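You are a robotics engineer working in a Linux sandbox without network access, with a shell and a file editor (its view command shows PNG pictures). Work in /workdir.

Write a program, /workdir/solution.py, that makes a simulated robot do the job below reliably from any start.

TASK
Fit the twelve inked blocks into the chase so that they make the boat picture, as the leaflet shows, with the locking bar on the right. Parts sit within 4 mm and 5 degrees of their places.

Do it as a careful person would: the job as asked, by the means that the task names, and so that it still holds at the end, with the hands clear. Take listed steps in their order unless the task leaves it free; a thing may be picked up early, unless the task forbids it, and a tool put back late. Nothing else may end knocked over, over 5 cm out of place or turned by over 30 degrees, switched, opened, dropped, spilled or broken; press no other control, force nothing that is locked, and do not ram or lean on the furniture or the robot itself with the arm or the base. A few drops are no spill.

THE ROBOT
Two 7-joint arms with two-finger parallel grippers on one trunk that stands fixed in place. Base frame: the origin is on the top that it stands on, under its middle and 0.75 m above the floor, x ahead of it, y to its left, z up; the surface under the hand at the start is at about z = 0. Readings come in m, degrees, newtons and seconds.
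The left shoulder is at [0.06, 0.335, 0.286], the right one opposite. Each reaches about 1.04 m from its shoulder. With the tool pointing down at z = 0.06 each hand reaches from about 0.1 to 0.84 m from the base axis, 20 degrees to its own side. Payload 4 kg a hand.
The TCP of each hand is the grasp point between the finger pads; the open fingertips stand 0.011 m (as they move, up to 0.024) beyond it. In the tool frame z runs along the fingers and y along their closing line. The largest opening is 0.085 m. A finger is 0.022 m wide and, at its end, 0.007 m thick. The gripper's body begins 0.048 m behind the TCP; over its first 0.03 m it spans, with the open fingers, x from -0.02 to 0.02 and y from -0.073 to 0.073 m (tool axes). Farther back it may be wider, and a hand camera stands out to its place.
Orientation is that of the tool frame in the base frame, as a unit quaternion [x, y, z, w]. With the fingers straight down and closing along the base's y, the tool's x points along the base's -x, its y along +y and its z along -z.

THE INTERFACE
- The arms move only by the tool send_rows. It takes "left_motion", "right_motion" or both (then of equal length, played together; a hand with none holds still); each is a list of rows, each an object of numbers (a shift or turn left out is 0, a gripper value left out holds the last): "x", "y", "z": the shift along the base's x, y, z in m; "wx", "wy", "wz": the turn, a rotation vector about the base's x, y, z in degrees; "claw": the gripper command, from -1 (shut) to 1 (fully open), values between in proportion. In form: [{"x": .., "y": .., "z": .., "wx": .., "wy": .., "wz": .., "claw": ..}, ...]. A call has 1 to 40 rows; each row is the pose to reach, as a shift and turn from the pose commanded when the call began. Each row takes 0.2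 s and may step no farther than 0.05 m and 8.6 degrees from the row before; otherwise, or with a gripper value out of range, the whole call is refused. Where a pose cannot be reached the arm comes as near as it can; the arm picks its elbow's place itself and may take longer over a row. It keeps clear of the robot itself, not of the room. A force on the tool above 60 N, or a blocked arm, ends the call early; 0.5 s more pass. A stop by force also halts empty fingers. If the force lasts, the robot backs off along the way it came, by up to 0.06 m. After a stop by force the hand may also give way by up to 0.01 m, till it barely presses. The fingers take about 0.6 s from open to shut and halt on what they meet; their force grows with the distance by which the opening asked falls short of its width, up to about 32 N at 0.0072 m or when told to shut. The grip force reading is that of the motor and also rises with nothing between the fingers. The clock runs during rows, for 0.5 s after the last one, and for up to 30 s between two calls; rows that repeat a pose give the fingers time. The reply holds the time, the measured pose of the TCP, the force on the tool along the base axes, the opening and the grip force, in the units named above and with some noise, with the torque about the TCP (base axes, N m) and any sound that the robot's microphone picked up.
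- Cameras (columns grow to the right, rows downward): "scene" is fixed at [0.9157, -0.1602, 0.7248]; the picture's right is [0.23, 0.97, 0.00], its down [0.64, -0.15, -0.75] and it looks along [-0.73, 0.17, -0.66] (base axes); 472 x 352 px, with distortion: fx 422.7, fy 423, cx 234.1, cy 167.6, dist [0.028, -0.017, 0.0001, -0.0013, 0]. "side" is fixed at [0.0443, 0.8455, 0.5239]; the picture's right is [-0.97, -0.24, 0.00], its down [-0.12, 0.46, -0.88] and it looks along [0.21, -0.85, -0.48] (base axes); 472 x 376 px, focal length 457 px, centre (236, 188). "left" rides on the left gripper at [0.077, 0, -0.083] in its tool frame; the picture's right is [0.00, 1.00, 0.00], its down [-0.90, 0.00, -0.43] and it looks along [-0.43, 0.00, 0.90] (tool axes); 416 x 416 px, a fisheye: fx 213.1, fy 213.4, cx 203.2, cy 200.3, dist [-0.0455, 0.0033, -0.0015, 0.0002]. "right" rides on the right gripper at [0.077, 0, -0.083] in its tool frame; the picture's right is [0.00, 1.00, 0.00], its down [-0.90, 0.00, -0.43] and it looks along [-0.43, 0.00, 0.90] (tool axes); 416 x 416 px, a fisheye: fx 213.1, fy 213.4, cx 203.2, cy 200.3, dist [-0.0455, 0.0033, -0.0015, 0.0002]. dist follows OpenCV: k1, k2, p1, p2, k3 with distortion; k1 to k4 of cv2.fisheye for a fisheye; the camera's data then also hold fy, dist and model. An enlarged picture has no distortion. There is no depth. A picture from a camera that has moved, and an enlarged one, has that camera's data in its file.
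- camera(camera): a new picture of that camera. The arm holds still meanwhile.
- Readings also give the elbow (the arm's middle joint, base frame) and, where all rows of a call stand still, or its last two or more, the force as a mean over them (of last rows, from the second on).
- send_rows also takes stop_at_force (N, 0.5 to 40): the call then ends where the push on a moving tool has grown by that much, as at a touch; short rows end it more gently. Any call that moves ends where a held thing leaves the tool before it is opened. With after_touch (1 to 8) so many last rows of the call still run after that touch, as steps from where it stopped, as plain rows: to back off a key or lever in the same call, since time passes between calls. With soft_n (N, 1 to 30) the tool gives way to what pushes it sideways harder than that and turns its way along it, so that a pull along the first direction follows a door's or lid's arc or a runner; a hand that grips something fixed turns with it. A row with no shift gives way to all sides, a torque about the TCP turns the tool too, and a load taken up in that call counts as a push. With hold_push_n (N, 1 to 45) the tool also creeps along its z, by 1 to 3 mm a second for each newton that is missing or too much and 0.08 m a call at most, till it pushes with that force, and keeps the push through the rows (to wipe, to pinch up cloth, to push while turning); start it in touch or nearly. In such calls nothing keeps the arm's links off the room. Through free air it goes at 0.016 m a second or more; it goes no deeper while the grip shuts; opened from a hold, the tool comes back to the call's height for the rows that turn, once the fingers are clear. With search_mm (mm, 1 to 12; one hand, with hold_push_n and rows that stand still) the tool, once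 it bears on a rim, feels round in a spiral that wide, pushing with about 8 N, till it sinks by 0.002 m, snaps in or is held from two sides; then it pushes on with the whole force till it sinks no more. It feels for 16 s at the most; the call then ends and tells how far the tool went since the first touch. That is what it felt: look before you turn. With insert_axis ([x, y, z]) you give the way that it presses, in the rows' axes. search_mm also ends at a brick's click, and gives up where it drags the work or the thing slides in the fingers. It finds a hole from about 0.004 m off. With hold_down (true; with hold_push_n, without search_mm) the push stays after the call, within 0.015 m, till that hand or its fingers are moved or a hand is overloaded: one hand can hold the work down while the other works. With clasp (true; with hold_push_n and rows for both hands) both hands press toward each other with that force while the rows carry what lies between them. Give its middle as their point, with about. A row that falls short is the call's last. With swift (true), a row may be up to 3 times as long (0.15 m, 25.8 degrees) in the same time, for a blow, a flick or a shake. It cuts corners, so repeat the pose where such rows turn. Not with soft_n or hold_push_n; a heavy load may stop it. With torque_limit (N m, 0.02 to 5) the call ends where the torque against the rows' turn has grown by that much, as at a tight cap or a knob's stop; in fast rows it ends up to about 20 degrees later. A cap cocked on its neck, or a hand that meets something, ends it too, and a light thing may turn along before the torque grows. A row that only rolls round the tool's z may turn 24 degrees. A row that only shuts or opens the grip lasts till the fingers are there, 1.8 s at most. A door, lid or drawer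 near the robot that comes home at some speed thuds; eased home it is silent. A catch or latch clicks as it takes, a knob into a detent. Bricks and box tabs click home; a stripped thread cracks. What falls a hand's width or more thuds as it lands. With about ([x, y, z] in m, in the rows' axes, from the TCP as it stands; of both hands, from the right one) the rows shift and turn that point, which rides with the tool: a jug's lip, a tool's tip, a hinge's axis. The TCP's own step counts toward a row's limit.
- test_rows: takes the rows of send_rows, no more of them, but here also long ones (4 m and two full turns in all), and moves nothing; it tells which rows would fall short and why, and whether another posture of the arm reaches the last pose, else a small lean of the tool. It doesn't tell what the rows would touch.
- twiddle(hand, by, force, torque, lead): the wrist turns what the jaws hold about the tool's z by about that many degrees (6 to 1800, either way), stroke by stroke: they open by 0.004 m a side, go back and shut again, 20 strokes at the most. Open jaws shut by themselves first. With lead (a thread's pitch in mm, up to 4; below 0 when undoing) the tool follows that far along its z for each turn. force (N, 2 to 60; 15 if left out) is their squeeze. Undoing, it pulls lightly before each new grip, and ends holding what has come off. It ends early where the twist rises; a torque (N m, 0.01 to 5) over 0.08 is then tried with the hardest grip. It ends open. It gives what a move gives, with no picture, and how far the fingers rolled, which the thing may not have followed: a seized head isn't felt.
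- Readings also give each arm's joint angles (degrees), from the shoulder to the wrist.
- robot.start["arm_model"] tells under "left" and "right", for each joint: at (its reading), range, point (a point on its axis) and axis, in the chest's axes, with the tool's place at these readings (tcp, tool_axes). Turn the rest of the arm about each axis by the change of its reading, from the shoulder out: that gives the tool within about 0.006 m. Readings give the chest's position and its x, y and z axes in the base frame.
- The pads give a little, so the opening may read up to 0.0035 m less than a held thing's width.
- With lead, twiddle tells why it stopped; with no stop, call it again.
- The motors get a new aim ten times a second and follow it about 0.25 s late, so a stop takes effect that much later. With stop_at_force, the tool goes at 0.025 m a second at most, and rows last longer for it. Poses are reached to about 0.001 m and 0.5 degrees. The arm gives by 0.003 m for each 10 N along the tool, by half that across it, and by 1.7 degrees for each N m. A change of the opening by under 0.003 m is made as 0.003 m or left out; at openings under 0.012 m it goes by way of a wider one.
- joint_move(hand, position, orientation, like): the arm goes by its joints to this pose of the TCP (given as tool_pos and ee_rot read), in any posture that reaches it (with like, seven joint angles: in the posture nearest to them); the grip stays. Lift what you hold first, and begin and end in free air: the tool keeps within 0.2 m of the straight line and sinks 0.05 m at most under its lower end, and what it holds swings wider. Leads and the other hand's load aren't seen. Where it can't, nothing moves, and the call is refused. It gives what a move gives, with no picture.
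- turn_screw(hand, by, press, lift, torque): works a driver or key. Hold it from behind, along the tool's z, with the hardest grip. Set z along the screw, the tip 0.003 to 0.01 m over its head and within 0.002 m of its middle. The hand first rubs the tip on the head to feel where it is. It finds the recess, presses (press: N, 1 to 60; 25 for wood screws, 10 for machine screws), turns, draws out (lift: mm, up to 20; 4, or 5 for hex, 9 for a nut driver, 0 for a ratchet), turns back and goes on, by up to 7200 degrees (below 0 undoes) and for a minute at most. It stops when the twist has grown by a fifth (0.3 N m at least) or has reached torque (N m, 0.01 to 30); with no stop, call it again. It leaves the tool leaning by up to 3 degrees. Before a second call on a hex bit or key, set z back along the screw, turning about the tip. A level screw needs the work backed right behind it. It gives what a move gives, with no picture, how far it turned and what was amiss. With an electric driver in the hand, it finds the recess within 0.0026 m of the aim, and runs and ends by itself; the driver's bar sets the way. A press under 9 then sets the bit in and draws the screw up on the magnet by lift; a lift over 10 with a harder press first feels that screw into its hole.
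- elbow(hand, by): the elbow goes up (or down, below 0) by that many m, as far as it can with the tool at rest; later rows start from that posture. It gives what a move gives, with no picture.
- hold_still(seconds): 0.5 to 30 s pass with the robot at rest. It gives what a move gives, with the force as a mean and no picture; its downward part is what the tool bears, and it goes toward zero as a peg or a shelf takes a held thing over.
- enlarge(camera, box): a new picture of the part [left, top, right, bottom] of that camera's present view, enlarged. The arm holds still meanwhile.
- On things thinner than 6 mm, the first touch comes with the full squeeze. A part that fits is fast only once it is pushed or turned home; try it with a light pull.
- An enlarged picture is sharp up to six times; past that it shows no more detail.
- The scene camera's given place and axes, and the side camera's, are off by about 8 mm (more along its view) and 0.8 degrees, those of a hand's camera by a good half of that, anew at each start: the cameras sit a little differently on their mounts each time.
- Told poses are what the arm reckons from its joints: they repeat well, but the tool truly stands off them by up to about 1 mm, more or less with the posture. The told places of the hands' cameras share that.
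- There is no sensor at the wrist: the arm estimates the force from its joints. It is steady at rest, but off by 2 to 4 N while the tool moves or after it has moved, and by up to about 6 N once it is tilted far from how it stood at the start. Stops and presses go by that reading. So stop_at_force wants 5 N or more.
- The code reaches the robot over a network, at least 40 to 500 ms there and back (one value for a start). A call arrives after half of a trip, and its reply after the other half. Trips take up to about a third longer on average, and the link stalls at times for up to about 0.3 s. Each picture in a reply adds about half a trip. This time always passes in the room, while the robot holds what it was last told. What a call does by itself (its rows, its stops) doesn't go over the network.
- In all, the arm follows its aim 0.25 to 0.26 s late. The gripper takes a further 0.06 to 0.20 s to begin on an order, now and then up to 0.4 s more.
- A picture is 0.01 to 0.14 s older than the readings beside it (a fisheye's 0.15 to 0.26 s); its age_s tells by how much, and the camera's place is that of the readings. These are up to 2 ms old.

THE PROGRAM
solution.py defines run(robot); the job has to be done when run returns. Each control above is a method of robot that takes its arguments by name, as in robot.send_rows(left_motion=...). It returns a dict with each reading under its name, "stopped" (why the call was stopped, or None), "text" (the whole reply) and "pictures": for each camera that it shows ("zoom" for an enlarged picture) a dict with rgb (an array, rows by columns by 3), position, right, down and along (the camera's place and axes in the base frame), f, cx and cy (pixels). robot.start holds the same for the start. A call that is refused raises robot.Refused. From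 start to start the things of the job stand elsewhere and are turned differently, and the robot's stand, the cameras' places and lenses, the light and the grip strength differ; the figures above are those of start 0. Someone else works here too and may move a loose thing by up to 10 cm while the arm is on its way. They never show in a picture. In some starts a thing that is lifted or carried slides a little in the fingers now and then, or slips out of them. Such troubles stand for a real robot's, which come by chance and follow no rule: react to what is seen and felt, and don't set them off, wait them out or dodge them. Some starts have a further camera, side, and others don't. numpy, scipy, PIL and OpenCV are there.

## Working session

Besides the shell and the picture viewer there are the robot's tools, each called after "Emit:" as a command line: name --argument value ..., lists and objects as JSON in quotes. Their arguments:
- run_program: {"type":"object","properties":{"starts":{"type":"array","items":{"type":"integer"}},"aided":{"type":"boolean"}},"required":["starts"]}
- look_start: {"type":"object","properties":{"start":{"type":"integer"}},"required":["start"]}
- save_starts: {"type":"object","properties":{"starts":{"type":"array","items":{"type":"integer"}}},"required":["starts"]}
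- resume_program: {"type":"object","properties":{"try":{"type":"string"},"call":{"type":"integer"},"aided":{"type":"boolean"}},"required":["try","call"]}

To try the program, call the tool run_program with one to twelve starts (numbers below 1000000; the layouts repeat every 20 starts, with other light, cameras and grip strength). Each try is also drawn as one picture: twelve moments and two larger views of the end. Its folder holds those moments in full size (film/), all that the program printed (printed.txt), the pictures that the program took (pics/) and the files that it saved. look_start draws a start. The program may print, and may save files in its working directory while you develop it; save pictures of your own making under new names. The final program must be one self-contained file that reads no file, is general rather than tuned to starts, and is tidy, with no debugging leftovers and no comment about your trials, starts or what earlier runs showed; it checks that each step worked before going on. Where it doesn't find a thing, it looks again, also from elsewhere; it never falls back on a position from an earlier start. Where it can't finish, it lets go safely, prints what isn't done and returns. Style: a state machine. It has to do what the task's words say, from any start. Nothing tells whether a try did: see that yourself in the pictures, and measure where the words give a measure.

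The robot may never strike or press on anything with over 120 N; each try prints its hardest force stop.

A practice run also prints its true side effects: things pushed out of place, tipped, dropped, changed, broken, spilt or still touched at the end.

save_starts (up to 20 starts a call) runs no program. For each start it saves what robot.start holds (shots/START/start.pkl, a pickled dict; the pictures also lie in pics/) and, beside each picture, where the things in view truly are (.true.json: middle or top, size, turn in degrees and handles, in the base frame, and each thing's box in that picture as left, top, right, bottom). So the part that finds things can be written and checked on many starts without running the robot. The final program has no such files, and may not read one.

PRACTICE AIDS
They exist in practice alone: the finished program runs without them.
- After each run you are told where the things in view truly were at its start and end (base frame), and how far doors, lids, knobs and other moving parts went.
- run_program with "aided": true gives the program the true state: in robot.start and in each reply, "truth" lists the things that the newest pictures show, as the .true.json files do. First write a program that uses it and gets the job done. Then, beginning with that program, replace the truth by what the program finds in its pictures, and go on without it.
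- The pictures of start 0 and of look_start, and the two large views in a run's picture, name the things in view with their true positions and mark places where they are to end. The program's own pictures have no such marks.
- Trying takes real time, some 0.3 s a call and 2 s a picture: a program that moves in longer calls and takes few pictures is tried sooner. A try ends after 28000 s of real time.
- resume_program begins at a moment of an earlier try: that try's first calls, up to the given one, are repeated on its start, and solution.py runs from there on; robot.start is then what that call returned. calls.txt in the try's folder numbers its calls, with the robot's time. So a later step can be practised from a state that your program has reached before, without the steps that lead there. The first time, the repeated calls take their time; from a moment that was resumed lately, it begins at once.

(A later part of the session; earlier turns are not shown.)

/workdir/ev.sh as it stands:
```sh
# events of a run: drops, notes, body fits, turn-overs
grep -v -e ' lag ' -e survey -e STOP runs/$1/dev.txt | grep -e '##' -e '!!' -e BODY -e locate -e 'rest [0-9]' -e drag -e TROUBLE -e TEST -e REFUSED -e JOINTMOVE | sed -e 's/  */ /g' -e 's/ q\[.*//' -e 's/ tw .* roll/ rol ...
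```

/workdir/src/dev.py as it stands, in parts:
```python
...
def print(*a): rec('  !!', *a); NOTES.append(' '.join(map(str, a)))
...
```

Emit:
run_program --starts '[3,6,11,13,24,30,35,36,37,38]' --aided true

```text
start 3: the program ran to its end; ended at 1254 s after 679 calls; force stops 0; side effects: none; picture: runs/010_start3/film.png
truly, at the start (base frame, m): hull block middle [0.39, 0.449, 0.023], turned -82.0 degrees; sea block middle [0.305, -0.253, 0.023], turned 48.0 degrees; wake block middle [0.307, 0.513, 0.023], turned 47.0 degrees; dawn sky block middle [0.388, -0.25, 0.023], turned -85.0 degrees; headland block middle [0.119, -0.076, 0.011], turned -161.0 degrees; jib block middle [0.298, 0.325, 0.023], turned -70.0 degrees; locking bar middle [0.426, 0.063, 0.022], turned 8.0 degrees; sail block middle [0.214, 0.304, 0.023], turned -105.0 degrees; hill block middle [0.388, -0.069, 0.023], turned -75.0 degrees; cloud block middle [0.217, 0.43, 0.023], turned -10.0 degrees; topsail block middle [0.299, -0.07, 0.023], turned -170.0 degrees; sun block middle [0.407, 0.271, 0.023], turned 20.0 degrees; gull block middle [0.207, -0.227, 0.023], turned 8.0 degrees; napkin middle [0.562, 0.527, 0.018], its own corners [[0.598, 0.561, 0.001], [0.642, 0.478, 0.001], [0.567, 0.6, 0.001], [0.527, 0.62, 0.001]], 22% lying open; printing chase middle [0.275, 0.12, 0.019], turned -90.0 degrees; woodcut board middle [0.305, 0.12, 0.006], turned -90.0 degrees
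truly, at the end (base frame, m): hull block middle [0.227, 0.131, 0.027], turned -90.0 degrees; sea block middle [0.227, 0.192, 0.027], turned -90.0 degrees; wake block middle [0.227, 0.07, 0.027], turned -90.0 degrees; dawn sky block middle [0.32, 0.161, 0.027], turned -90.0 degrees; headland block middle [0.273, 0.187, 0.027], turned -90.0 degrees; jib block middle [0.273, 0.153, 0.027], turned -90.0 degrees; locking bar middle [0.275, 0.032, 0.026], turned -90.0 degrees; sail block middle [0.273, 0.105, 0.027], turned -90.0 degrees; hill block middle [0.273, 0.071, 0.027], turned -90.0 degrees; cloud block middle [0.32, 0.198, 0.027], turned -90.0 degrees; topsail block middle [0.319, 0.129, 0.027], turned -90.0 degrees; sun block middle [0.32, 0.061, 0.027], turned -90.0 degrees; gull block middle [0.32, 0.099, 0.027], turned -90.0 degrees; napkin middle [0.562, 0.527, 0.018], its own corners [[0.598, 0.561, 0.001], [0.642, 0.478, 0.001], [0.567, 0.6, 0.001], [0.527, 0.62, 0.001]], 22% lying open
2 notes; ['All parts are in the chase.'] real 1574

start 6: the program ran to its end; ended at 861 s after 374 calls; force stops 0; side effects: none; picture: runs/010_start6/film.png
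truly, at the start (base frame, m): hull block middle [0.332, 0.441, 0.023], turned -33.0 degrees; sea block middle [0.308, -0.194, 0.023], turned 37.0 degrees; wake block middle [0.28, 0.553, 0.023], turned -136.0 degrees; dawn sky block middle [0.418, -0.265, 0.023], turned -56.0 degrees; headland block middle [0.144, -0.096, 0.017], turned 76.0 degrees; jib block middle [0.313, 0.341, 0.023], turned -14.0 degrees; locking bar middle [0.405, 0.12, 0.022], turned 0.0 degrees; sail block middle [0.214, 0.304, 0.023], turned -105.0 degrees; hill block middle [0.388, -0.069, 0.023], turned -75.0 degrees; cloud block middle [0.217, 0.43, 0.023], turned -10.0 degrees; topsail block middle [0.299, -0.07, 0.023], turned -170.0 degrees; sun block middle [0.386, 0.312, 0.023], turned -115.0 degrees; gull block middle [0.136, -0.212, 0.017], turned 35.0 degrees; napkin middle [0.562, 0.527, 0.018], its own corners [[0.598, 0.561, 0.001], [0.642, 0.478, 0.001], [0.567, 0.6, 0.001], [0.527, 0.62, 0.001]], 22% lying open; woodcut leaflet middle [0.575, 0.059, 0.133], turned -91.0 degrees; printing chase middle [0.275, 0.12, 0.019], turned -90.0 degrees
truly, at the end (base frame, m): hull block middle [0.227, 0.131, 0.027], turned -90.0 degrees; sea block middle [0.227, 0.191, 0.027], turned -90.0 degrees; wake block middle [0.227, 0.069, 0.027], turned -90.0 degrees; dawn sky block middle [0.418, -0.265, 0.023], turned -56.0 degrees; headland block middle [0.09, -0.045, 0.011], turned 73.0 degrees; jib block middle [0.313, 0.341, 0.023], turned -14.0 degrees; locking bar middle [0.405, 0.12, 0.022], turned 0.0 degrees; sail block middle [0.214, 0.304, 0.023], turned -105.0 degrees; hill block middle [0.388, -0.069, 0.023], turned -75.0 degrees; cloud block middle [0.217, 0.43,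 0.023], turned -10.0 degrees; topsail block middle [0.299, -0.07, 0.023], turned -170.0 degrees; sun block middle [0.386, 0.312, 0.023], turned -115.0 degrees; gull block middle [0.136, -0.212, 0.017], turned 35.0 degrees; napkin middle [0.562, 0.527, 0.018], its own corners [[0.598, 0.561, 0.001], [0.642, 0.478, 0.001], [0.567, 0.6, 0.001], [0.527, 0.62, 0.001]], 22% lying open
62 notes; ['Not done: headland, jib, sail, hill, cloud, dawn sky, topsail, gull, sun, locking bar'] real 1009

start 11: the program ran to its end; ended at 1154 s after 597 calls; force stops 0; side effects: none; picture: runs/010_start11/film.png
truly, at the start (base frame, m): hull block middle [0.39, 0.449, 0.023], turned -82.0 degrees; sea block middle [0.324, -0.251, 0.023], turned 143.0 degrees; wake block middle [0.299, 0.475, 0.023], turned 80.0 degrees; dawn sky block middle [0.447, -0.251, 0.021], turned 161.0 degrees; headland block middle [0.187, -0.089, 0.023], turned -69.0 degrees; jib block middle [0.36, 0.332, 0.023], turned -31.0 degrees; locking bar middle [0.405, 0.12, 0.022], turned 0.0 degrees; sail block middle [0.214, 0.304, 0.023], turned -105.0 degrees; hill block middle [0.42, -0.066, 0.023], turned -54.0 degrees; cloud block middle [0.217, 0.43, 0.023], turned -10.0 degrees; topsail block middle [0.299, -0.07, 0.023], turned -170.0 degrees; sun block middle [0.437, 0.231, 0.023], turned -89.0 degrees; gull block middle [0.156, -0.207, 0.019], turned 58.0 degrees; woodcut leaflet middle [0.578, 0.099, 0.133], turned -91.0 degrees; napkin middle [0.562, 0.527, 0.018], its own corners [[0.598, 0.561, 0.001], [0.642, 0.478, 0.001], [0.567, 0.6, 0.001], [0.527, 0.62, 0.001]], 22% lying open; printing chase middle [0.275, 0.12, 0.019], turned -90.0 degrees
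truly, at the end (base frame, m): hull block middle [0.227, 0.131, 0.027], turned -90.0 degrees; sea block middle [0.227, 0.192, 0.027], turned -90.0 degrees; wake block middle [0.227, 0.07, 0.027], turned -90.0 degrees; dawn sky block middle [0.32, 0.161, 0.027], turned -90.0 degrees; headland block middle [0.273, 0.186, 0.027], turned -90.0 degrees; jib block middle [0.273, 0.153, 0.027], turned -90.0 degrees; locking bar middle [0.274, 0.032, 0.026], turned 90.0 degrees; sail block middle [0.273, 0.104, 0.027], turned -90.0 degrees; hill block middle [0.273, 0.071, 0.027], turned -90.0 degrees; cloud block middle [0.32, 0.197, 0.027], turned -90.0 degrees; topsail block middle [0.319, 0.128, 0.027], turned -90.0 degrees; sun block middle [0.321, 0.061, 0.027], turned -90.0 degrees; gull block middle [0.32, 0.098, 0.027], turned -90.0 degrees; napkin middle [0.562, 0.527, 0.018], its own corners [[0.598, 0.561, 0.001], [0.642, 0.478, 0.001], [0.567, 0.6, 0.001], [0.527, 0.62, 0.001]], 22% lying open
6 notes; ['All parts are in the chase.'] real 1474

start 13: the program ran to its end; ended at 994 s after 498 calls; force stops 0; side effects: none; picture: runs/010_start13/film.png
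truly, at the start (base frame, m): hull block middle [0.388, 0.377, 0.023], turned 81.0 degrees; sea block middle [0.337, -0.378, 0.023], turned -26.0 degrees; wake block middle [0.299, 0.375, 0.023], turned 80.0 degrees; dawn sky block middle [0.39, -0.273, 0.023], turned -158.0 degrees; headland block middle [0.178, -0.18, 0.023], turned -54.0 degrees; jib block middle [0.298, 0.225, 0.023], turned -70.0 degrees; locking bar middle [0.4, -0.025, 0.022], turned 12.0 degrees; sail block middle [0.134, 0.172, 0.011], turned 16.0 degrees; hill block middle [0.393, -0.146, 0.023], turned -161.0 degrees; cloud block middle [0.217, 0.33, 0.023], turned -10.0 degrees; topsail block middle [0.295, -0.204, 0.023], turned 160.0 degrees; sun block middle [0.405, 0.119, 0.023], turned 174.0 degrees; gull block middle [0.157, -0.383, 0.019], turned 115.0 degrees; woodcut leaflet middle [0.586, 0.042, 0.133], turned -93.0 degrees; woodcut board middle [0.305, 0.02, 0.006], turned -90.0 degrees; printing chase middle [0.275, 0.02, 0.019], turned -90.0 degrees
truly, at the end (base frame, m): hull block middle [0.227, 0.031, 0.027], turned -90.0 degrees; sea block middle [0.227, 0.092, 0.027], turned -90.0 degrees; wake block middle [0.227, -0.03, 0.027], turned -90.0 degrees; dawn sky block middle [0.32, 0.063, 0.027], turned -90.0 degrees; headland block middle [0.273, 0.087, 0.027], turned -90.0 degrees; jib block middle [0.273, 0.053, 0.027], turned -90.0 degrees; locking bar middle [0.274, -0.069, 0.026], turned 90.0 degrees; sail block middle [0.273, 0.005, 0.027], turned -90.0 degrees; hill block middle [0.273, -0.029, 0.027], turned -90.0 degrees; cloud block middle [0.321, 0.098, 0.027], turned -90.0 degrees; topsail block middle [0.32, 0.029, 0.027], turned -90.0 degrees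; sun block middle [0.321, -0.039, 0.027], turned -90.0 degrees; gull block middle [0.32, -0.001, 0.027], turned -90.0 degrees; napkin middle [0.562, 0.427, 0.018], its own corners [[0.598, 0.461, 0.001], [0.642, 0.378, 0.001], [0.567, 0.5, 0.001], [0.527, 0.52, 0.001]], 22% lying open
1 notes; ['All parts are in the chase.'] real 1279

start 24: the program ran to its end; ended at 1073 s after 570 calls; force stops 0; side effects: none; picture: runs/010_start24/film.png
truly, at the start (base frame, m): hull block middle [0.404, 0.462, 0.023], turned -126.0 degrees; sea block middle [0.302, -0.234, 0.023], turned -65.0 degrees; wake block middle [0.288, 0.529, 0.023], turned -11.0 degrees; dawn sky block middle [0.408, -0.191, 0.023], turned 59.0 degrees; headland block middle [0.212, -0.08, 0.023], turned -100.0 degrees; jib block middle [0.293, 0.311, 0.023], turned 9.0 degrees; locking bar middle [0.432, 0.06, 0.022], turned 15.0 degrees; sail block middle [0.214, 0.304, 0.023], turned -105.0 degrees; hill block middle [0.418, -0.076, 0.023], turned 62.0 degrees; cloud block middle [0.217, 0.43, 0.023], turned -10.0 degrees; topsail block middle [0.299, -0.07, 0.023], turned -170.0 degrees; sun block middle [0.369, 0.287, 0.023], turned 10.0 degrees; gull block middle [0.148, -0.269, 0.017], turned 179.0 degrees; printing chase middle [0.275, 0.12, 0.019], turned -90.0 degrees; woodcut board middle [0.305, 0.12, 0.006], turned -90.0 degrees; napkin middle [0.562, 0.527, 0.018], its own corners [[0.598, 0.561, 0.001], [0.642, 0.478, 0.001], [0.567, 0.6, 0.001], [0.527, 0.62, 0.001]], 22% lying open
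truly, at the end (base frame, m): hull block middle [0.227, 0.131, 0.027], turned -90.0 degrees; sea block middle [0.227, 0.192, 0.027], turned -90.0 degrees; wake block middle [0.227, 0.069, 0.027], turned -90.0 degrees; dawn sky block middle [0.321, 0.16, 0.027], turned -90.0 degrees; headland block middle [0.273, 0.186, 0.027], turned -90.0 degrees; jib block middle [0.273, 0.153, 0.027], turned -90.0 degrees; locking bar middle [0.275, 0.031, 0.026], turned 90.0 degrees; sail block middle [0.273, 0.104, 0.027], turned -90.0 degrees; hill block middle [0.273, 0.071, 0.027], turned -90.0 degrees; cloud block middle [0.32, 0.197, 0.027], turned -89.0 degrees; topsail block middle [0.319, 0.128, 0.027], turned -90.0 degrees; sun block middle [0.32, 0.06, 0.027], turned -90.0 degrees; gull block middle [0.32, 0.098, 0.027], turned -90.0 degrees; napkin middle [0.562, 0.527, 0.018], its own corners [[0.598, 0.561, 0.001], [0.642, 0.478, 0.001], [0.567, 0.6, 0.001], [0.527, 0.62, 0.001]], 22% lying open
3 notes; ['All parts are in the chase.'] real 1422

start 30: the program ran to its end; ended at 1802 s after 673 calls; force stops 0; side effects: none; picture: runs/010_start30/film.png
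truly, at the start (base frame, m): hull block middle [0.396, 0.469, 0.023], turned 119.0 degrees; sea block middle [0.345, -0.29, 0.023], turned 6.0 degrees; wake block middle [0.299, 0.408, 0.023], turned -18.0 degrees; dawn sky block middle [0.449, -0.309, 0.02], turned 115.0 degrees; headland block middle [0.204, -0.163, 0.023], turned 31.0 degrees; jib block middle [0.298, 0.275, 0.023], turned -70.0 degrees; locking bar middle [0.405, 0.07, 0.022], turned 0.0 degrees; sail block middle [0.214, 0.254, 0.023], turned -105.0 degrees; hill block middle [0.388, -0.119, 0.023], turned -75.0 degrees; cloud block middle [0.217, 0.38, 0.023], turned -10.0 degrees; topsail block middle [0.299, -0.12, 0.023], turned -170.0 degrees; sun block middle [0.406, 0.235, 0.023], turned -118.0 degrees; gull block middle [0.176, -0.332, 0.023], turned 61.0 degrees; woodcut leaflet middle [0.583, 0.174, 0.133], turned -88.0 degrees; woodcut board middle [0.305, 0.07, 0.006], turned -90.0 degrees; printing chase middle [0.275, 0.07, 0.019], turned -90.0 degrees
truly, at the end (base frame, m): hull block middle [0.396, 0.469, 0.023], turned 119.0 degrees; sea block middle [0.115, 0.231, 0.011], turned 93.0 degrees; wake block middle [0.299, 0.408, 0.023], turned -18.0 degrees; dawn sky block middle [0.449, -0.309, 0.02], turned 115.0 degrees; headland block middle [0.204, -0.162, 0.023], turned 31.0 degrees; jib block middle [0.298, 0.275, 0.023], turned -70.0 degrees; locking bar middle [0.405, 0.07, 0.022], turned 0.0 degrees; sail block middle [0.214, 0.254, 0.023], turned -105.0 degrees; hill block middle [0.388, -0.119, 0.023], turned -75.0 degrees; cloud block middle [0.217, 0.38, 0.023], turned -10.0 degrees; topsail block middle [0.299, -0.12, 0.023], turned -170.0 degrees; sun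 block middle [0.406, 0.235, 0.023], turned -118.0 degrees; gull block middle [0.176, -0.332, 0.023], turned 61.0 degrees; napkin middle [0.562, 0.477, 0.018], its own corners [[0.598, 0.511, 0.001], [0.642, 0.428, 0.001], [0.567, 0.55, 0.001], [0.527, 0.57, 0.001]], 22% lying open
61 notes; ['Not done: sea, hull, wake, headland, jib, sail, hill, cloud, dawn sky, topsail, gull, sun, locking bar'] real 2329

start 35: the program ran to its end; ended at 965 s after 515 calls; force stops 0; side effects: none; picture: runs/010_start35/film.png
truly, at the start (base frame, m): hull block middle [0.394, 0.373, 0.023], turned -126.0 degrees; sea block middle [0.295, -0.316, 0.023], turned -11.0 degrees; wake block middle [0.299, 0.375, 0.023], turned 80.0 degrees; dawn sky block middle [0.405, -0.27, 0.023], turned -123.0 degrees; headland block middle [0.167, -0.203, 0.023], turned 13.0 degrees; jib block middle [0.298, 0.225, 0.023], turned -70.0 degrees; locking bar middle [0.395, -0.035, 0.022], turned 179.0 degrees; sail block middle [0.214, 0.204, 0.023], turned -105.0 degrees; hill block middle [0.388, -0.169, 0.023], turned -75.0 degrees; cloud block middle [0.217, 0.33, 0.023], turned -10.0 degrees; topsail block middle [0.31, -0.162, 0.023], turned -63.0 degrees; sun block middle [0.428, 0.142, 0.023], turned 80.0 degrees; gull block middle [0.16, -0.344, 0.02], turned -112.0 degrees; woodcut leaflet middle [0.589, 0.02, 0.133], turned -89.0 degrees; napkin middle [0.562, 0.427, 0.018], its own corners [[0.598, 0.461, 0.001], [0.642, 0.378, 0.001], [0.567, 0.5, 0.001], [0.527, 0.52, 0.001]], 22% lying open; woodcut board middle [0.305, 0.02, 0.006], turned -90.0 degrees
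truly, at the end (base frame, m): hull block middle [0.228, 0.031, 0.027], turned -90.0 degrees; sea block middle [0.227, 0.092, 0.027], turned -90.0 degrees; wake block middle [0.227, -0.03, 0.027], turned -90.0 degrees; dawn sky block middle [0.321, 0.061, 0.027], turned -90.0 degrees; headland block middle [0.273, 0.087, 0.027], turned -90.0 degrees; jib block middle [0.273, 0.053, 0.027], turned -90.0 degrees; locking bar middle [0.275, -0.067, 0.026], turned 90.0 degrees; sail block middle [0.273, 0.005, 0.027], turned -90.0 degrees; hill block middle [0.273, -0.029, 0.027], turned -90.0 degrees; cloud block middle [0.32, 0.098, 0.027], turned -90.0 degrees; topsail block middle [0.32, 0.029, 0.027], turned -90.0 degrees; sun block middle [0.321, -0.039, 0.027], turned -90.0 degrees; gull block middle [0.321, -0.001, 0.027], turned -90.0 degrees; napkin middle [0.562, 0.427, 0.018], its own corners [[0.598, 0.461, 0.001], [0.642, 0.378, 0.001], [0.567, 0.5, 0.001], [0.527, 0.52, 0.001]], 22% lying open
0 notes; ['All parts are in the chase.'] real 1263

start 36: the program ran to its end; ended at 952 s after 475 calls; force stops 0; side effects: none; picture: runs/010_start36/film.png
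truly, at the start (base frame, m): hull block middle [0.378, 0.407, 0.023], turned -8.0 degrees; sea block middle [0.302, -0.234, 0.023], turned -65.0 degrees; wake block middle [0.307, 0.505, 0.023], turned 84.0 degrees; dawn sky block middle [0.39, -0.278, 0.023], turned -103.0 degrees; headland block middle [0.198, -0.101, 0.023], turned 131.0 degrees; jib block middle [0.298, 0.325, 0.023], turned -70.0 degrees; locking bar middle [0.405, 0.12, 0.022], turned 0.0 degrees; sail block middle [0.143, 0.255, 0.018], turned 28.0 degrees; hill block middle [0.388, -0.069, 0.023], turned -75.0 degrees; cloud block middle [0.217, 0.43, 0.023], turned -10.0 degrees; topsail block middle [0.299, -0.07, 0.023], turned -170.0 degrees; sun block middle [0.387, 0.339, 0.023], turned 176.0 degrees; gull block middle [0.131, -0.246, 0.011], turned 22.0 degrees; printing chase middle [0.275, 0.12, 0.019], turned -90.0 degrees; woodcut board middle [0.305, 0.12, 0.006], turned -90.0 degrees; woodcut leaflet middle [0.558, 0.164, 0.133], turned -91.0 degrees
truly, at the end (base frame, m): hull block middle [0.227, 0.131, 0.027], turned -90.0 degrees; sea block middle [0.227, 0.192, 0.027], turned -90.0 degrees; wake block middle [0.227, 0.07, 0.027], turned -90.0 degrees; dawn sky block middle [0.32, 0.162, 0.027], turned -90.0 degrees; headland block middle [0.273, 0.186, 0.027], turned -90.0 degrees; jib block middle [0.273, 0.153, 0.027], turned -90.0 degrees; locking bar middle [0.274, 0.033, 0.026], turned -90.0 degrees; sail block middle [0.273, 0.105, 0.027], turned -90.0 degrees; hill block middle [0.273, 0.071, 0.027], turned -90.0 degrees; cloud block middle [0.32, 0.198, 0.027], turned -90.0 degrees; topsail block middle [0.319, 0.129, 0.027], turned -90.0 degrees; sun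 block middle [0.32, 0.061, 0.027], turned -90.0 degrees; gull block middle [0.32, 0.099, 0.027], turned -90.0 degrees; napkin middle [0.562, 0.527, 0.018], its own corners [[0.598, 0.561, 0.001], [0.642, 0.478, 0.001], [0.567, 0.6, 0.001], [0.527, 0.62, 0.001]], 22% lying open
0 notes; ['All parts are in the chase.'] real 1231

start 37: the program ran to its end; ended at 1814 s after 803 calls; force stops 0; side effects: none; picture: runs/010_start37/film.png
truly, at the start (base frame, m): hull block middle [0.384, 0.241, 0.023], turned 62.0 degrees; sea block middle [0.285, -0.385, 0.023], turned -111.0 degrees; wake block middle [0.328, 0.371, 0.02], turned 166.0 degrees; dawn sky block middle [0.383, -0.432, 0.023], turned 26.0 degrees; headland block middle [0.212, -0.28, 0.023], turned -100.0 degrees; jib block middle [0.298, 0.125, 0.023], turned -70.0 degrees; locking bar middle [0.405, -0.08, 0.022], turned 0.0 degrees; sail block middle [0.214, 0.104, 0.023], turned -105.0 degrees; hill block middle [0.411, -0.249, 0.023], turned 131.0 degrees; cloud block middle [0.217, 0.23, 0.023], turned -10.0 degrees; topsail block middle [0.299, -0.27, 0.023], turned -170.0 degrees; sun block middle [0.386, 0.112, 0.023], turned -115.0 degrees; gull block middle [0.174, -0.466, 0.023], turned -108.0 degrees; printing chase middle [0.275, -0.08, 0.019], turned -90.0 degrees; woodcut board middle [0.305, -0.08, 0.006], turned -90.0 degrees; woodcut leaflet middle [0.582, -0.093, 0.133], turned -93.0 degrees
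truly, at the end (base frame, m): hull block middle [0.226, -0.069, 0.027], turned -90.0 degrees; sea block middle [0.226, -0.008, 0.027], turned -90.0 degrees; wake block middle [0.226, -0.138, 0.027], turned -90.0 degrees; dawn sky block middle [0.32, -0.038, 0.027], turned -90.0 degrees; headland block middle [0.272, -0.014, 0.027], turned -90.0 degrees; jib block middle [0.272, -0.047, 0.027], turned -90.0 degrees; locking bar middle [0.35, 0.158, 0.081], turned -89.0 degrees; sail block middle [0.271, -0.096, 0.027], turned -90.0 degrees; hill block middle [0.271, -0.132, 0.027], turned -90.0 degrees; cloud block middle [0.319, -0.002, 0.027], turned -90.0 degrees; topsail block middle [0.318, -0.071, 0.027], turned -90.0 degrees; sun block middle [0.318, -0.139, 0.027], turned -90.0 degrees; gull block middle [0.318, -0.101, 0.027], turned -90.0 degrees; napkin middle [0.562, 0.327, 0.018], its own corners [[0.598, 0.361, 0.001], [0.642, 0.278, 0.001], [0.567, 0.4, 0.001], [0.527, 0.42, 0.001]], 22% lying open
32 notes; ['Not done: locking bar'] real 2193

start 38: the program ran to its end; ended at 1037 s after 573 calls; force stops 0; side effects: none; picture: runs/010_start38/film.png
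truly, at the start (base frame, m): hull block middle [0.39, 0.349, 0.023], turned -82.0 degrees; sea block middle [0.303, -0.361, 0.023], turned 158.0 degrees; wake block middle [0.306, 0.363, 0.023], turned -138.0 degrees; dawn sky block middle [0.389, -0.313, 0.023], turned -120.0 degrees; headland block middle [0.134, -0.17, 0.011], turned 109.0 degrees; jib block middle [0.298, 0.225, 0.023], turned -70.0 degrees; locking bar middle [0.405, 0.02, 0.022], turned 0.0 degrees; sail block middle [0.214, 0.204, 0.023], turned -105.0 degrees; hill block middle [0.421, -0.129, 0.023], turned -66.0 degrees; cloud block middle [0.217, 0.33, 0.023], turned -10.0 degrees; topsail block middle [0.299, -0.17, 0.023], turned -170.0 degrees; sun block middle [0.407, 0.156, 0.023], turned 145.0 degrees; gull block middle [0.162, -0.308, 0.021], turned -175.0 degrees; woodcut leaflet middle [0.585, -0.063, 0.133], turned -93.0 degrees; woodcut board middle [0.305, 0.02, 0.006], turned -90.0 degrees; napkin middle [0.562, 0.427, 0.018], its own corners [[0.598, 0.461, 0.001], [0.642, 0.378, 0.001], [0.567, 0.5, 0.001], [0.527, 0.52, 0.001]], 22% lying open
truly, at the end (base frame, m): hull block middle [0.227, 0.031, 0.027], turned -90.0 degrees; sea block middle [0.227, 0.092, 0.027], turned -90.0 degrees; wake block middle [0.227, -0.03, 0.027], turned -90.0 degrees; dawn sky block middle [0.32, 0.062, 0.027], turned -90.0 degrees; headland block middle [0.273, 0.087, 0.027], turned -90.0 degrees; jib block middle [0.273, 0.053, 0.027], turned -90.0 degrees; locking bar middle [0.274, -0.068, 0.026], turned 90.0 degrees; sail block middle [0.273, 0.005, 0.027], turned -90.0 degrees; hill block middle [0.273, -0.029, 0.027], turned -90.0 degrees; cloud block middle [0.32, 0.098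, 0.027], turned -90.0 degrees; topsail block middle [0.319, 0.029, 0.027], turned -90.0 degrees; sun block middle [0.32, -0.039, 0.027], turned -90.0 degrees; gull block middle [0.32, -0.001, 0.027], turned -90.0 degrees; napkin middle [0.562, 0.427, 0.018], its own corners [[0.598, 0.461, 0.001], [0.642, 0.378, 0.001], [0.567, 0.5, 0.001], [0.527, 0.52, 0.001]], 22% lying open
12 notes; ['All parts are in the chase.'] real 1361
```

```bash
cd /workdir; for s in 6 30; do echo == $s; grep -v -e ' lag ' -e survey -e STOP runs/010_start$s/dev.txt | sed -e 's/  */ /g' | grep -B7 -m4 -e '!!' | cut -c1-190 | tail -n 17; done
```

```text
== 6
 207 #28 l check [wake] -> CHOOSE merit 0.94 tilt 0 at [225.3 63. 37.9] err [-0.3 -1.4 -0.1 0.1 0. ] OFF [ 0.2 -0.8 0. -0. -0. 0.1] q[100, 29, 58]
 BODY #32 at [ 137.8 -102.1 25.9] share 0.82 tilt 16 err [-1.2 -0.8 0. -0.3 0.2]
 231 #32 l locate [headland] -> PLAN merit 0.88 tilt 16 at [ 137.3 -100. 27.2] err [-1.2 -0.8 0. -0.3 0.2] q[76, 28, -12]
 246 #32 r plan [headland] -> APPROACH rest 0 grasp [ 135.9 -99.8 37.6 -3.9 -15.7 -104.1] goal [ 291. -179.2 44.3 0.4 0.4 -44.9] tw 4 goal tw 102 roll 0 w 47.7 open 62 q[12, 13, 64]
 !! headland: not where it was
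 253 #34 r approach [headland] -> LOCATE merit 0.88 tilt 16 at [ 137.3 -100. 27.2] err [ 52.8 -51.8 6. 2.7 16.2] q[127, 25, 45]
 TEXT right hand out of reach, approached as far as the arm can: row 14 (row 14: the arm would meet the robot's body; short by 0.005 m and 4.0 degrees)
 262 #35 r locate [headland] TROUBLE at [ 70.8 -27.7 158.4 -11.8 1.8 -15.3] q [90.6, 19.6, 5.3, 115.0, -3.2, 57.4, 81.3]
 !! headland: the right arm did not get where it was sent
 264 #35 r recover [headland] -> LOCATE q[90, 19, 5]
 TEXT right hand out of reach, approached as far as the arm can: row 13 (row 13: the arm would meet the robot's body; short by 0.009 m and 8.0 degrees)
 272 #36 r locate [headland] TROUBLE at [ 59.7 -24.3 170.3 -9.7 1.1 -23.7] q [95.2, 17.3, 7.9, 115.2, -3.6, 57.4, 71.0]
 !! headland: the right arm did not get where it was sent
 273 #36 r recover [headland] -> LOCATE q[95, 17, 7]
 TEXT right hand out of reach, approached as far as the arm can: row 13 (row 13: the arm would meet the robot's body; short by 0.009 m and 8.0 degrees)
 280 #37 r locate [headland] TROUBLE at [ 59.3 -24. 170.7 -9.8 0.9 -23.6] q [94.9, 17.3, 7.3, 115.1, -3.1, 57.5, 70.4]
 !! headland: the right arm did not get where it was sent
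== 30
 120 #17 r grasp [sea] -> CARRY q[11, 19, -11]
 ## practice drop of sea lean 30 at [188.3 126.4 65.9]
 TEXT right hand out of reach, approached as far as the arm can: row 14 (row 14: the arm would meet the other arm; short by 0.004 m and 2.0 degrees)
 139 #18 r locate [sea] TROUBLE at [ 92. 210.5 158.4 -0.1 -0.1 -12.6] q [78.2, 39.9, -14.7, 78.5, 10.6, 63.1, 72.9]
 !! sea: the right arm did not get where it was sent
 140 #18 r recover [sea] -> LOCATE q[78, 39, -14]
 TEXT right hand out of reach, approached as far as the arm can: row 16 (row 16: the arm would meet the robot's body; short by 0.01 m and 6.0 degrees)
 165 #22 r locate [sea] TROUBLE at [ 93.1 208.6 146.3 0. 0.3 -3. ] q [76.5, 40.7, -17.1, 79.9, 12.3, 61.2, 81.4]
 !! sea: the right arm did not get where it was sent
 166 #22 r recover [sea] -> LOCATE q[76, 40, -17]
 TEXT right hand out of reach, approached as far as the arm can: row 16 (row 16: the arm would meet the robot's body; short by 0.01 m and 6.0 degrees)
 194 #26 r locate [sea] TROUBLE at [ 94. 207.5 146.8 0.2 -0. -3.6] q [77.4, 40.3, -15.6, 80.3, 11.5, 60.8, 81.4]
 !! sea: the right arm did not get where it was sent
 195 #26 r recover [sea] -> LOCATE q[77, 40, -15]
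 TEXT right hand out of reach, approached as far as the arm can: row 16 (row 16: the arm would meet the robot's body; short by 0.01 m and 6.0 degrees)
 220 #30 r locate [sea] TROUBLE at [ 93.8 207.6 146.5 -0.1 -0.1 -3. ] q [78.0, 40.3, -14.7, 80.1, 10.9, 61.0, 82.4]
 !! sea: the right arm did not get where it was sent
```

```bash
cd /workdir && python lv.py 010_start6:33,35 010_start30:22 && python - <<'E'
import cv2,numpy as np,glob
a=cv2.imread('v/m.png'); f=sorted(glob.glob('runs/010_start6/film/*'))
print(f[-3:])
b=cv2.imread('start0/pics/000_scene.png'); c=cv2.imread('start0/pics/000_side.png')
M=np.zeros((416+376,1248,3),np.uint8); M[:416]=a; M[416:416+352,:472]=b; M[416:,480:952]=c; cv2.imwrite('v/m.png',M)
E
sh ev.sh 010_start37 150 | grep -v 'rest 0' | sed -n '/drop of locking/,$p' | head -24; sh ev.sh 010_start38 | grep '!!' | sort | uniq -c;  sh ev.sh 010_start11 | grep '!!' | sort | uniq -c
```

```text
['runs/010_start6/film/09_603s.png', 'runs/010_start6/film/10_789s.png', 'runs/010_start6/film/11_861s.png']
 ## practice drop of locking bar lean 30 at [305.9 57.5 65.8]
 BODY #119 at [313.2 99.8 25.8] share 0.90 tilt 90 err [-0.9 -0.5 -0.1 17.1 -0.3]
 1199 #119 r locate [locking bar] -> PLAN merit 0.88 tilt 90 at [305.8 90. 18.9] err [-0.9 -0.5 -0.1 17.1 -0.3]
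 1210 #119 l plan [locking bar] -> APPROACH rest 90 grasp [325.4 78.8 38.3 38.2 25.7 123.5] goal [336.4 176.1 100.8 30.9 -31.4 224.5] roll 0 w 20.0 op
 REFUSED send_rows row 8 steps farther than a row can; nothing moved
 1225 #120 l set_down [locking bar] TROUBLE at [324.9 79.9 75.5 38.3 25.5 123.2] q [53.4, 58.2, 10.0, 76.1, 0.0, 91.5, 12.3]
 !! locking bar: a move was refused: row 8 steps farther than a row can; nothing moved
 REFUSED send_rows row 8 steps farther than a row can; nothing moved
 1227 #120 l set_down [locking bar] TROUBLE at [324.8 79.9 75.5 38.3 25.5 123.2] q [53.4, 58.2, 10.0, 76.1, 0.0, 91.5, 12.3]
 !! locking bar: a move was refused: row 8 steps farther than a row can; nothing moved
 BODY #124 at [318.7 87.1 26. ] share 0.88 tilt 90 err [-0.9 -0.3 -0. 45.9 -0.3]
 1254 #124 l locate [locking bar] -> PLAN merit 0.88 tilt 90 at [304.8 89.2 19. ] err [-0.9 -0.3 -0. 45.9 -0.3]
 1254 #124 l plan [locking bar] -> APPROACH rest 90 grasp [324.3 78. 38.4 38.2 25.6 123.3] goal [336.1 175.2 101. 31. -31.1 224.9] roll 0 w 20.0 open 
 REFUSED send_rows row 2 steps farther than a row can; nothing moved
 1272 #125 l set_down [locking bar] TROUBLE at [324.4 78.7 77.2 38.6 25.7 123.1] q [52.7, 58.2, 8.4, 75.7, 0.9, 92.1, 11.4]
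 !! locking bar: a move was refused: row 2 steps farther than a row can; nothing moved
 REFUSED send_rows row 2 steps farther than a row can; nothing moved
 1274 #125 l set_down [locking bar] TROUBLE at [324.3 78.7 77.1 38.6 25.7 123.1] q [52.7, 58.2, 8.4, 75.7, 0.9, 92.1, 11.4]
 !! locking bar: a move was refused: row 2 steps farther than a row can; nothing moved
 BODY #129 at [318.3 86.8 26. ] share 0.86 tilt 90 err [-0.7 -0.5 0.2 54.8 -0.2]
 1300 #129 l locate [locking bar] -> PLAN merit 0.88 tilt 90 at [303.9 89. 19.2] err [-0.7 -0.5 0.2 54.8 -0.2]
 1300 #129 l plan [locking bar] -> APPROACH rest 90 grasp [323.3 77.6 38.6 38.4 25.3 123.1] goal [336.1 175.2 101. 31. -31.1 224.9] roll 0 w 20.0 open
 REFUSED send_rows row 2 steps farther than a row can; nothing moved
 1319 #130 l set_down [locking bar] TROUBLE at [323.2 77.6 76.3 38.5 25.5 123. ] q [52.4, 58.1, 7.4, 75.9, 1.4, 91.8, 10.7]
      1  !! All parts are in the chase.
      3  !! jib: its top was not felt
      1  !! jib: stopped in row 4 (left hand): the held thing left the tool
      3  !! sea: not yet in its place
      1  !! sea: stopped in row 10 (right hand): the held thing left the tool
      1  !! sea: stopped in row 16 (right hand): the held thing left the tool
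      1  !! sea: stopped in row 5 (right hand): the held thing left the tool
      1  !! sea: stopped in row 9 (right hand): the held thing left the tool
      1  !! sun: stopped in row 4 (right hand): the held thing left the tool
      1  !! All parts are in the chase.
      1  !! dawn sky: stopped in row 12 (left hand): the held thing left the tool
      1  !! hull: stopped in row 11 (right hand): the held thing left the tool
      1  !! sail: stopped in row 6 (left hand): the held thing left the tool
      1  !! sea: stopped in row 14 (right hand): the held thing left the tool
      1  !! sun: stopped in row 6 (left hand): the held thing left the tool
      1  !! wake: stopped in row 6 (left hand): the held thing left the tool
```

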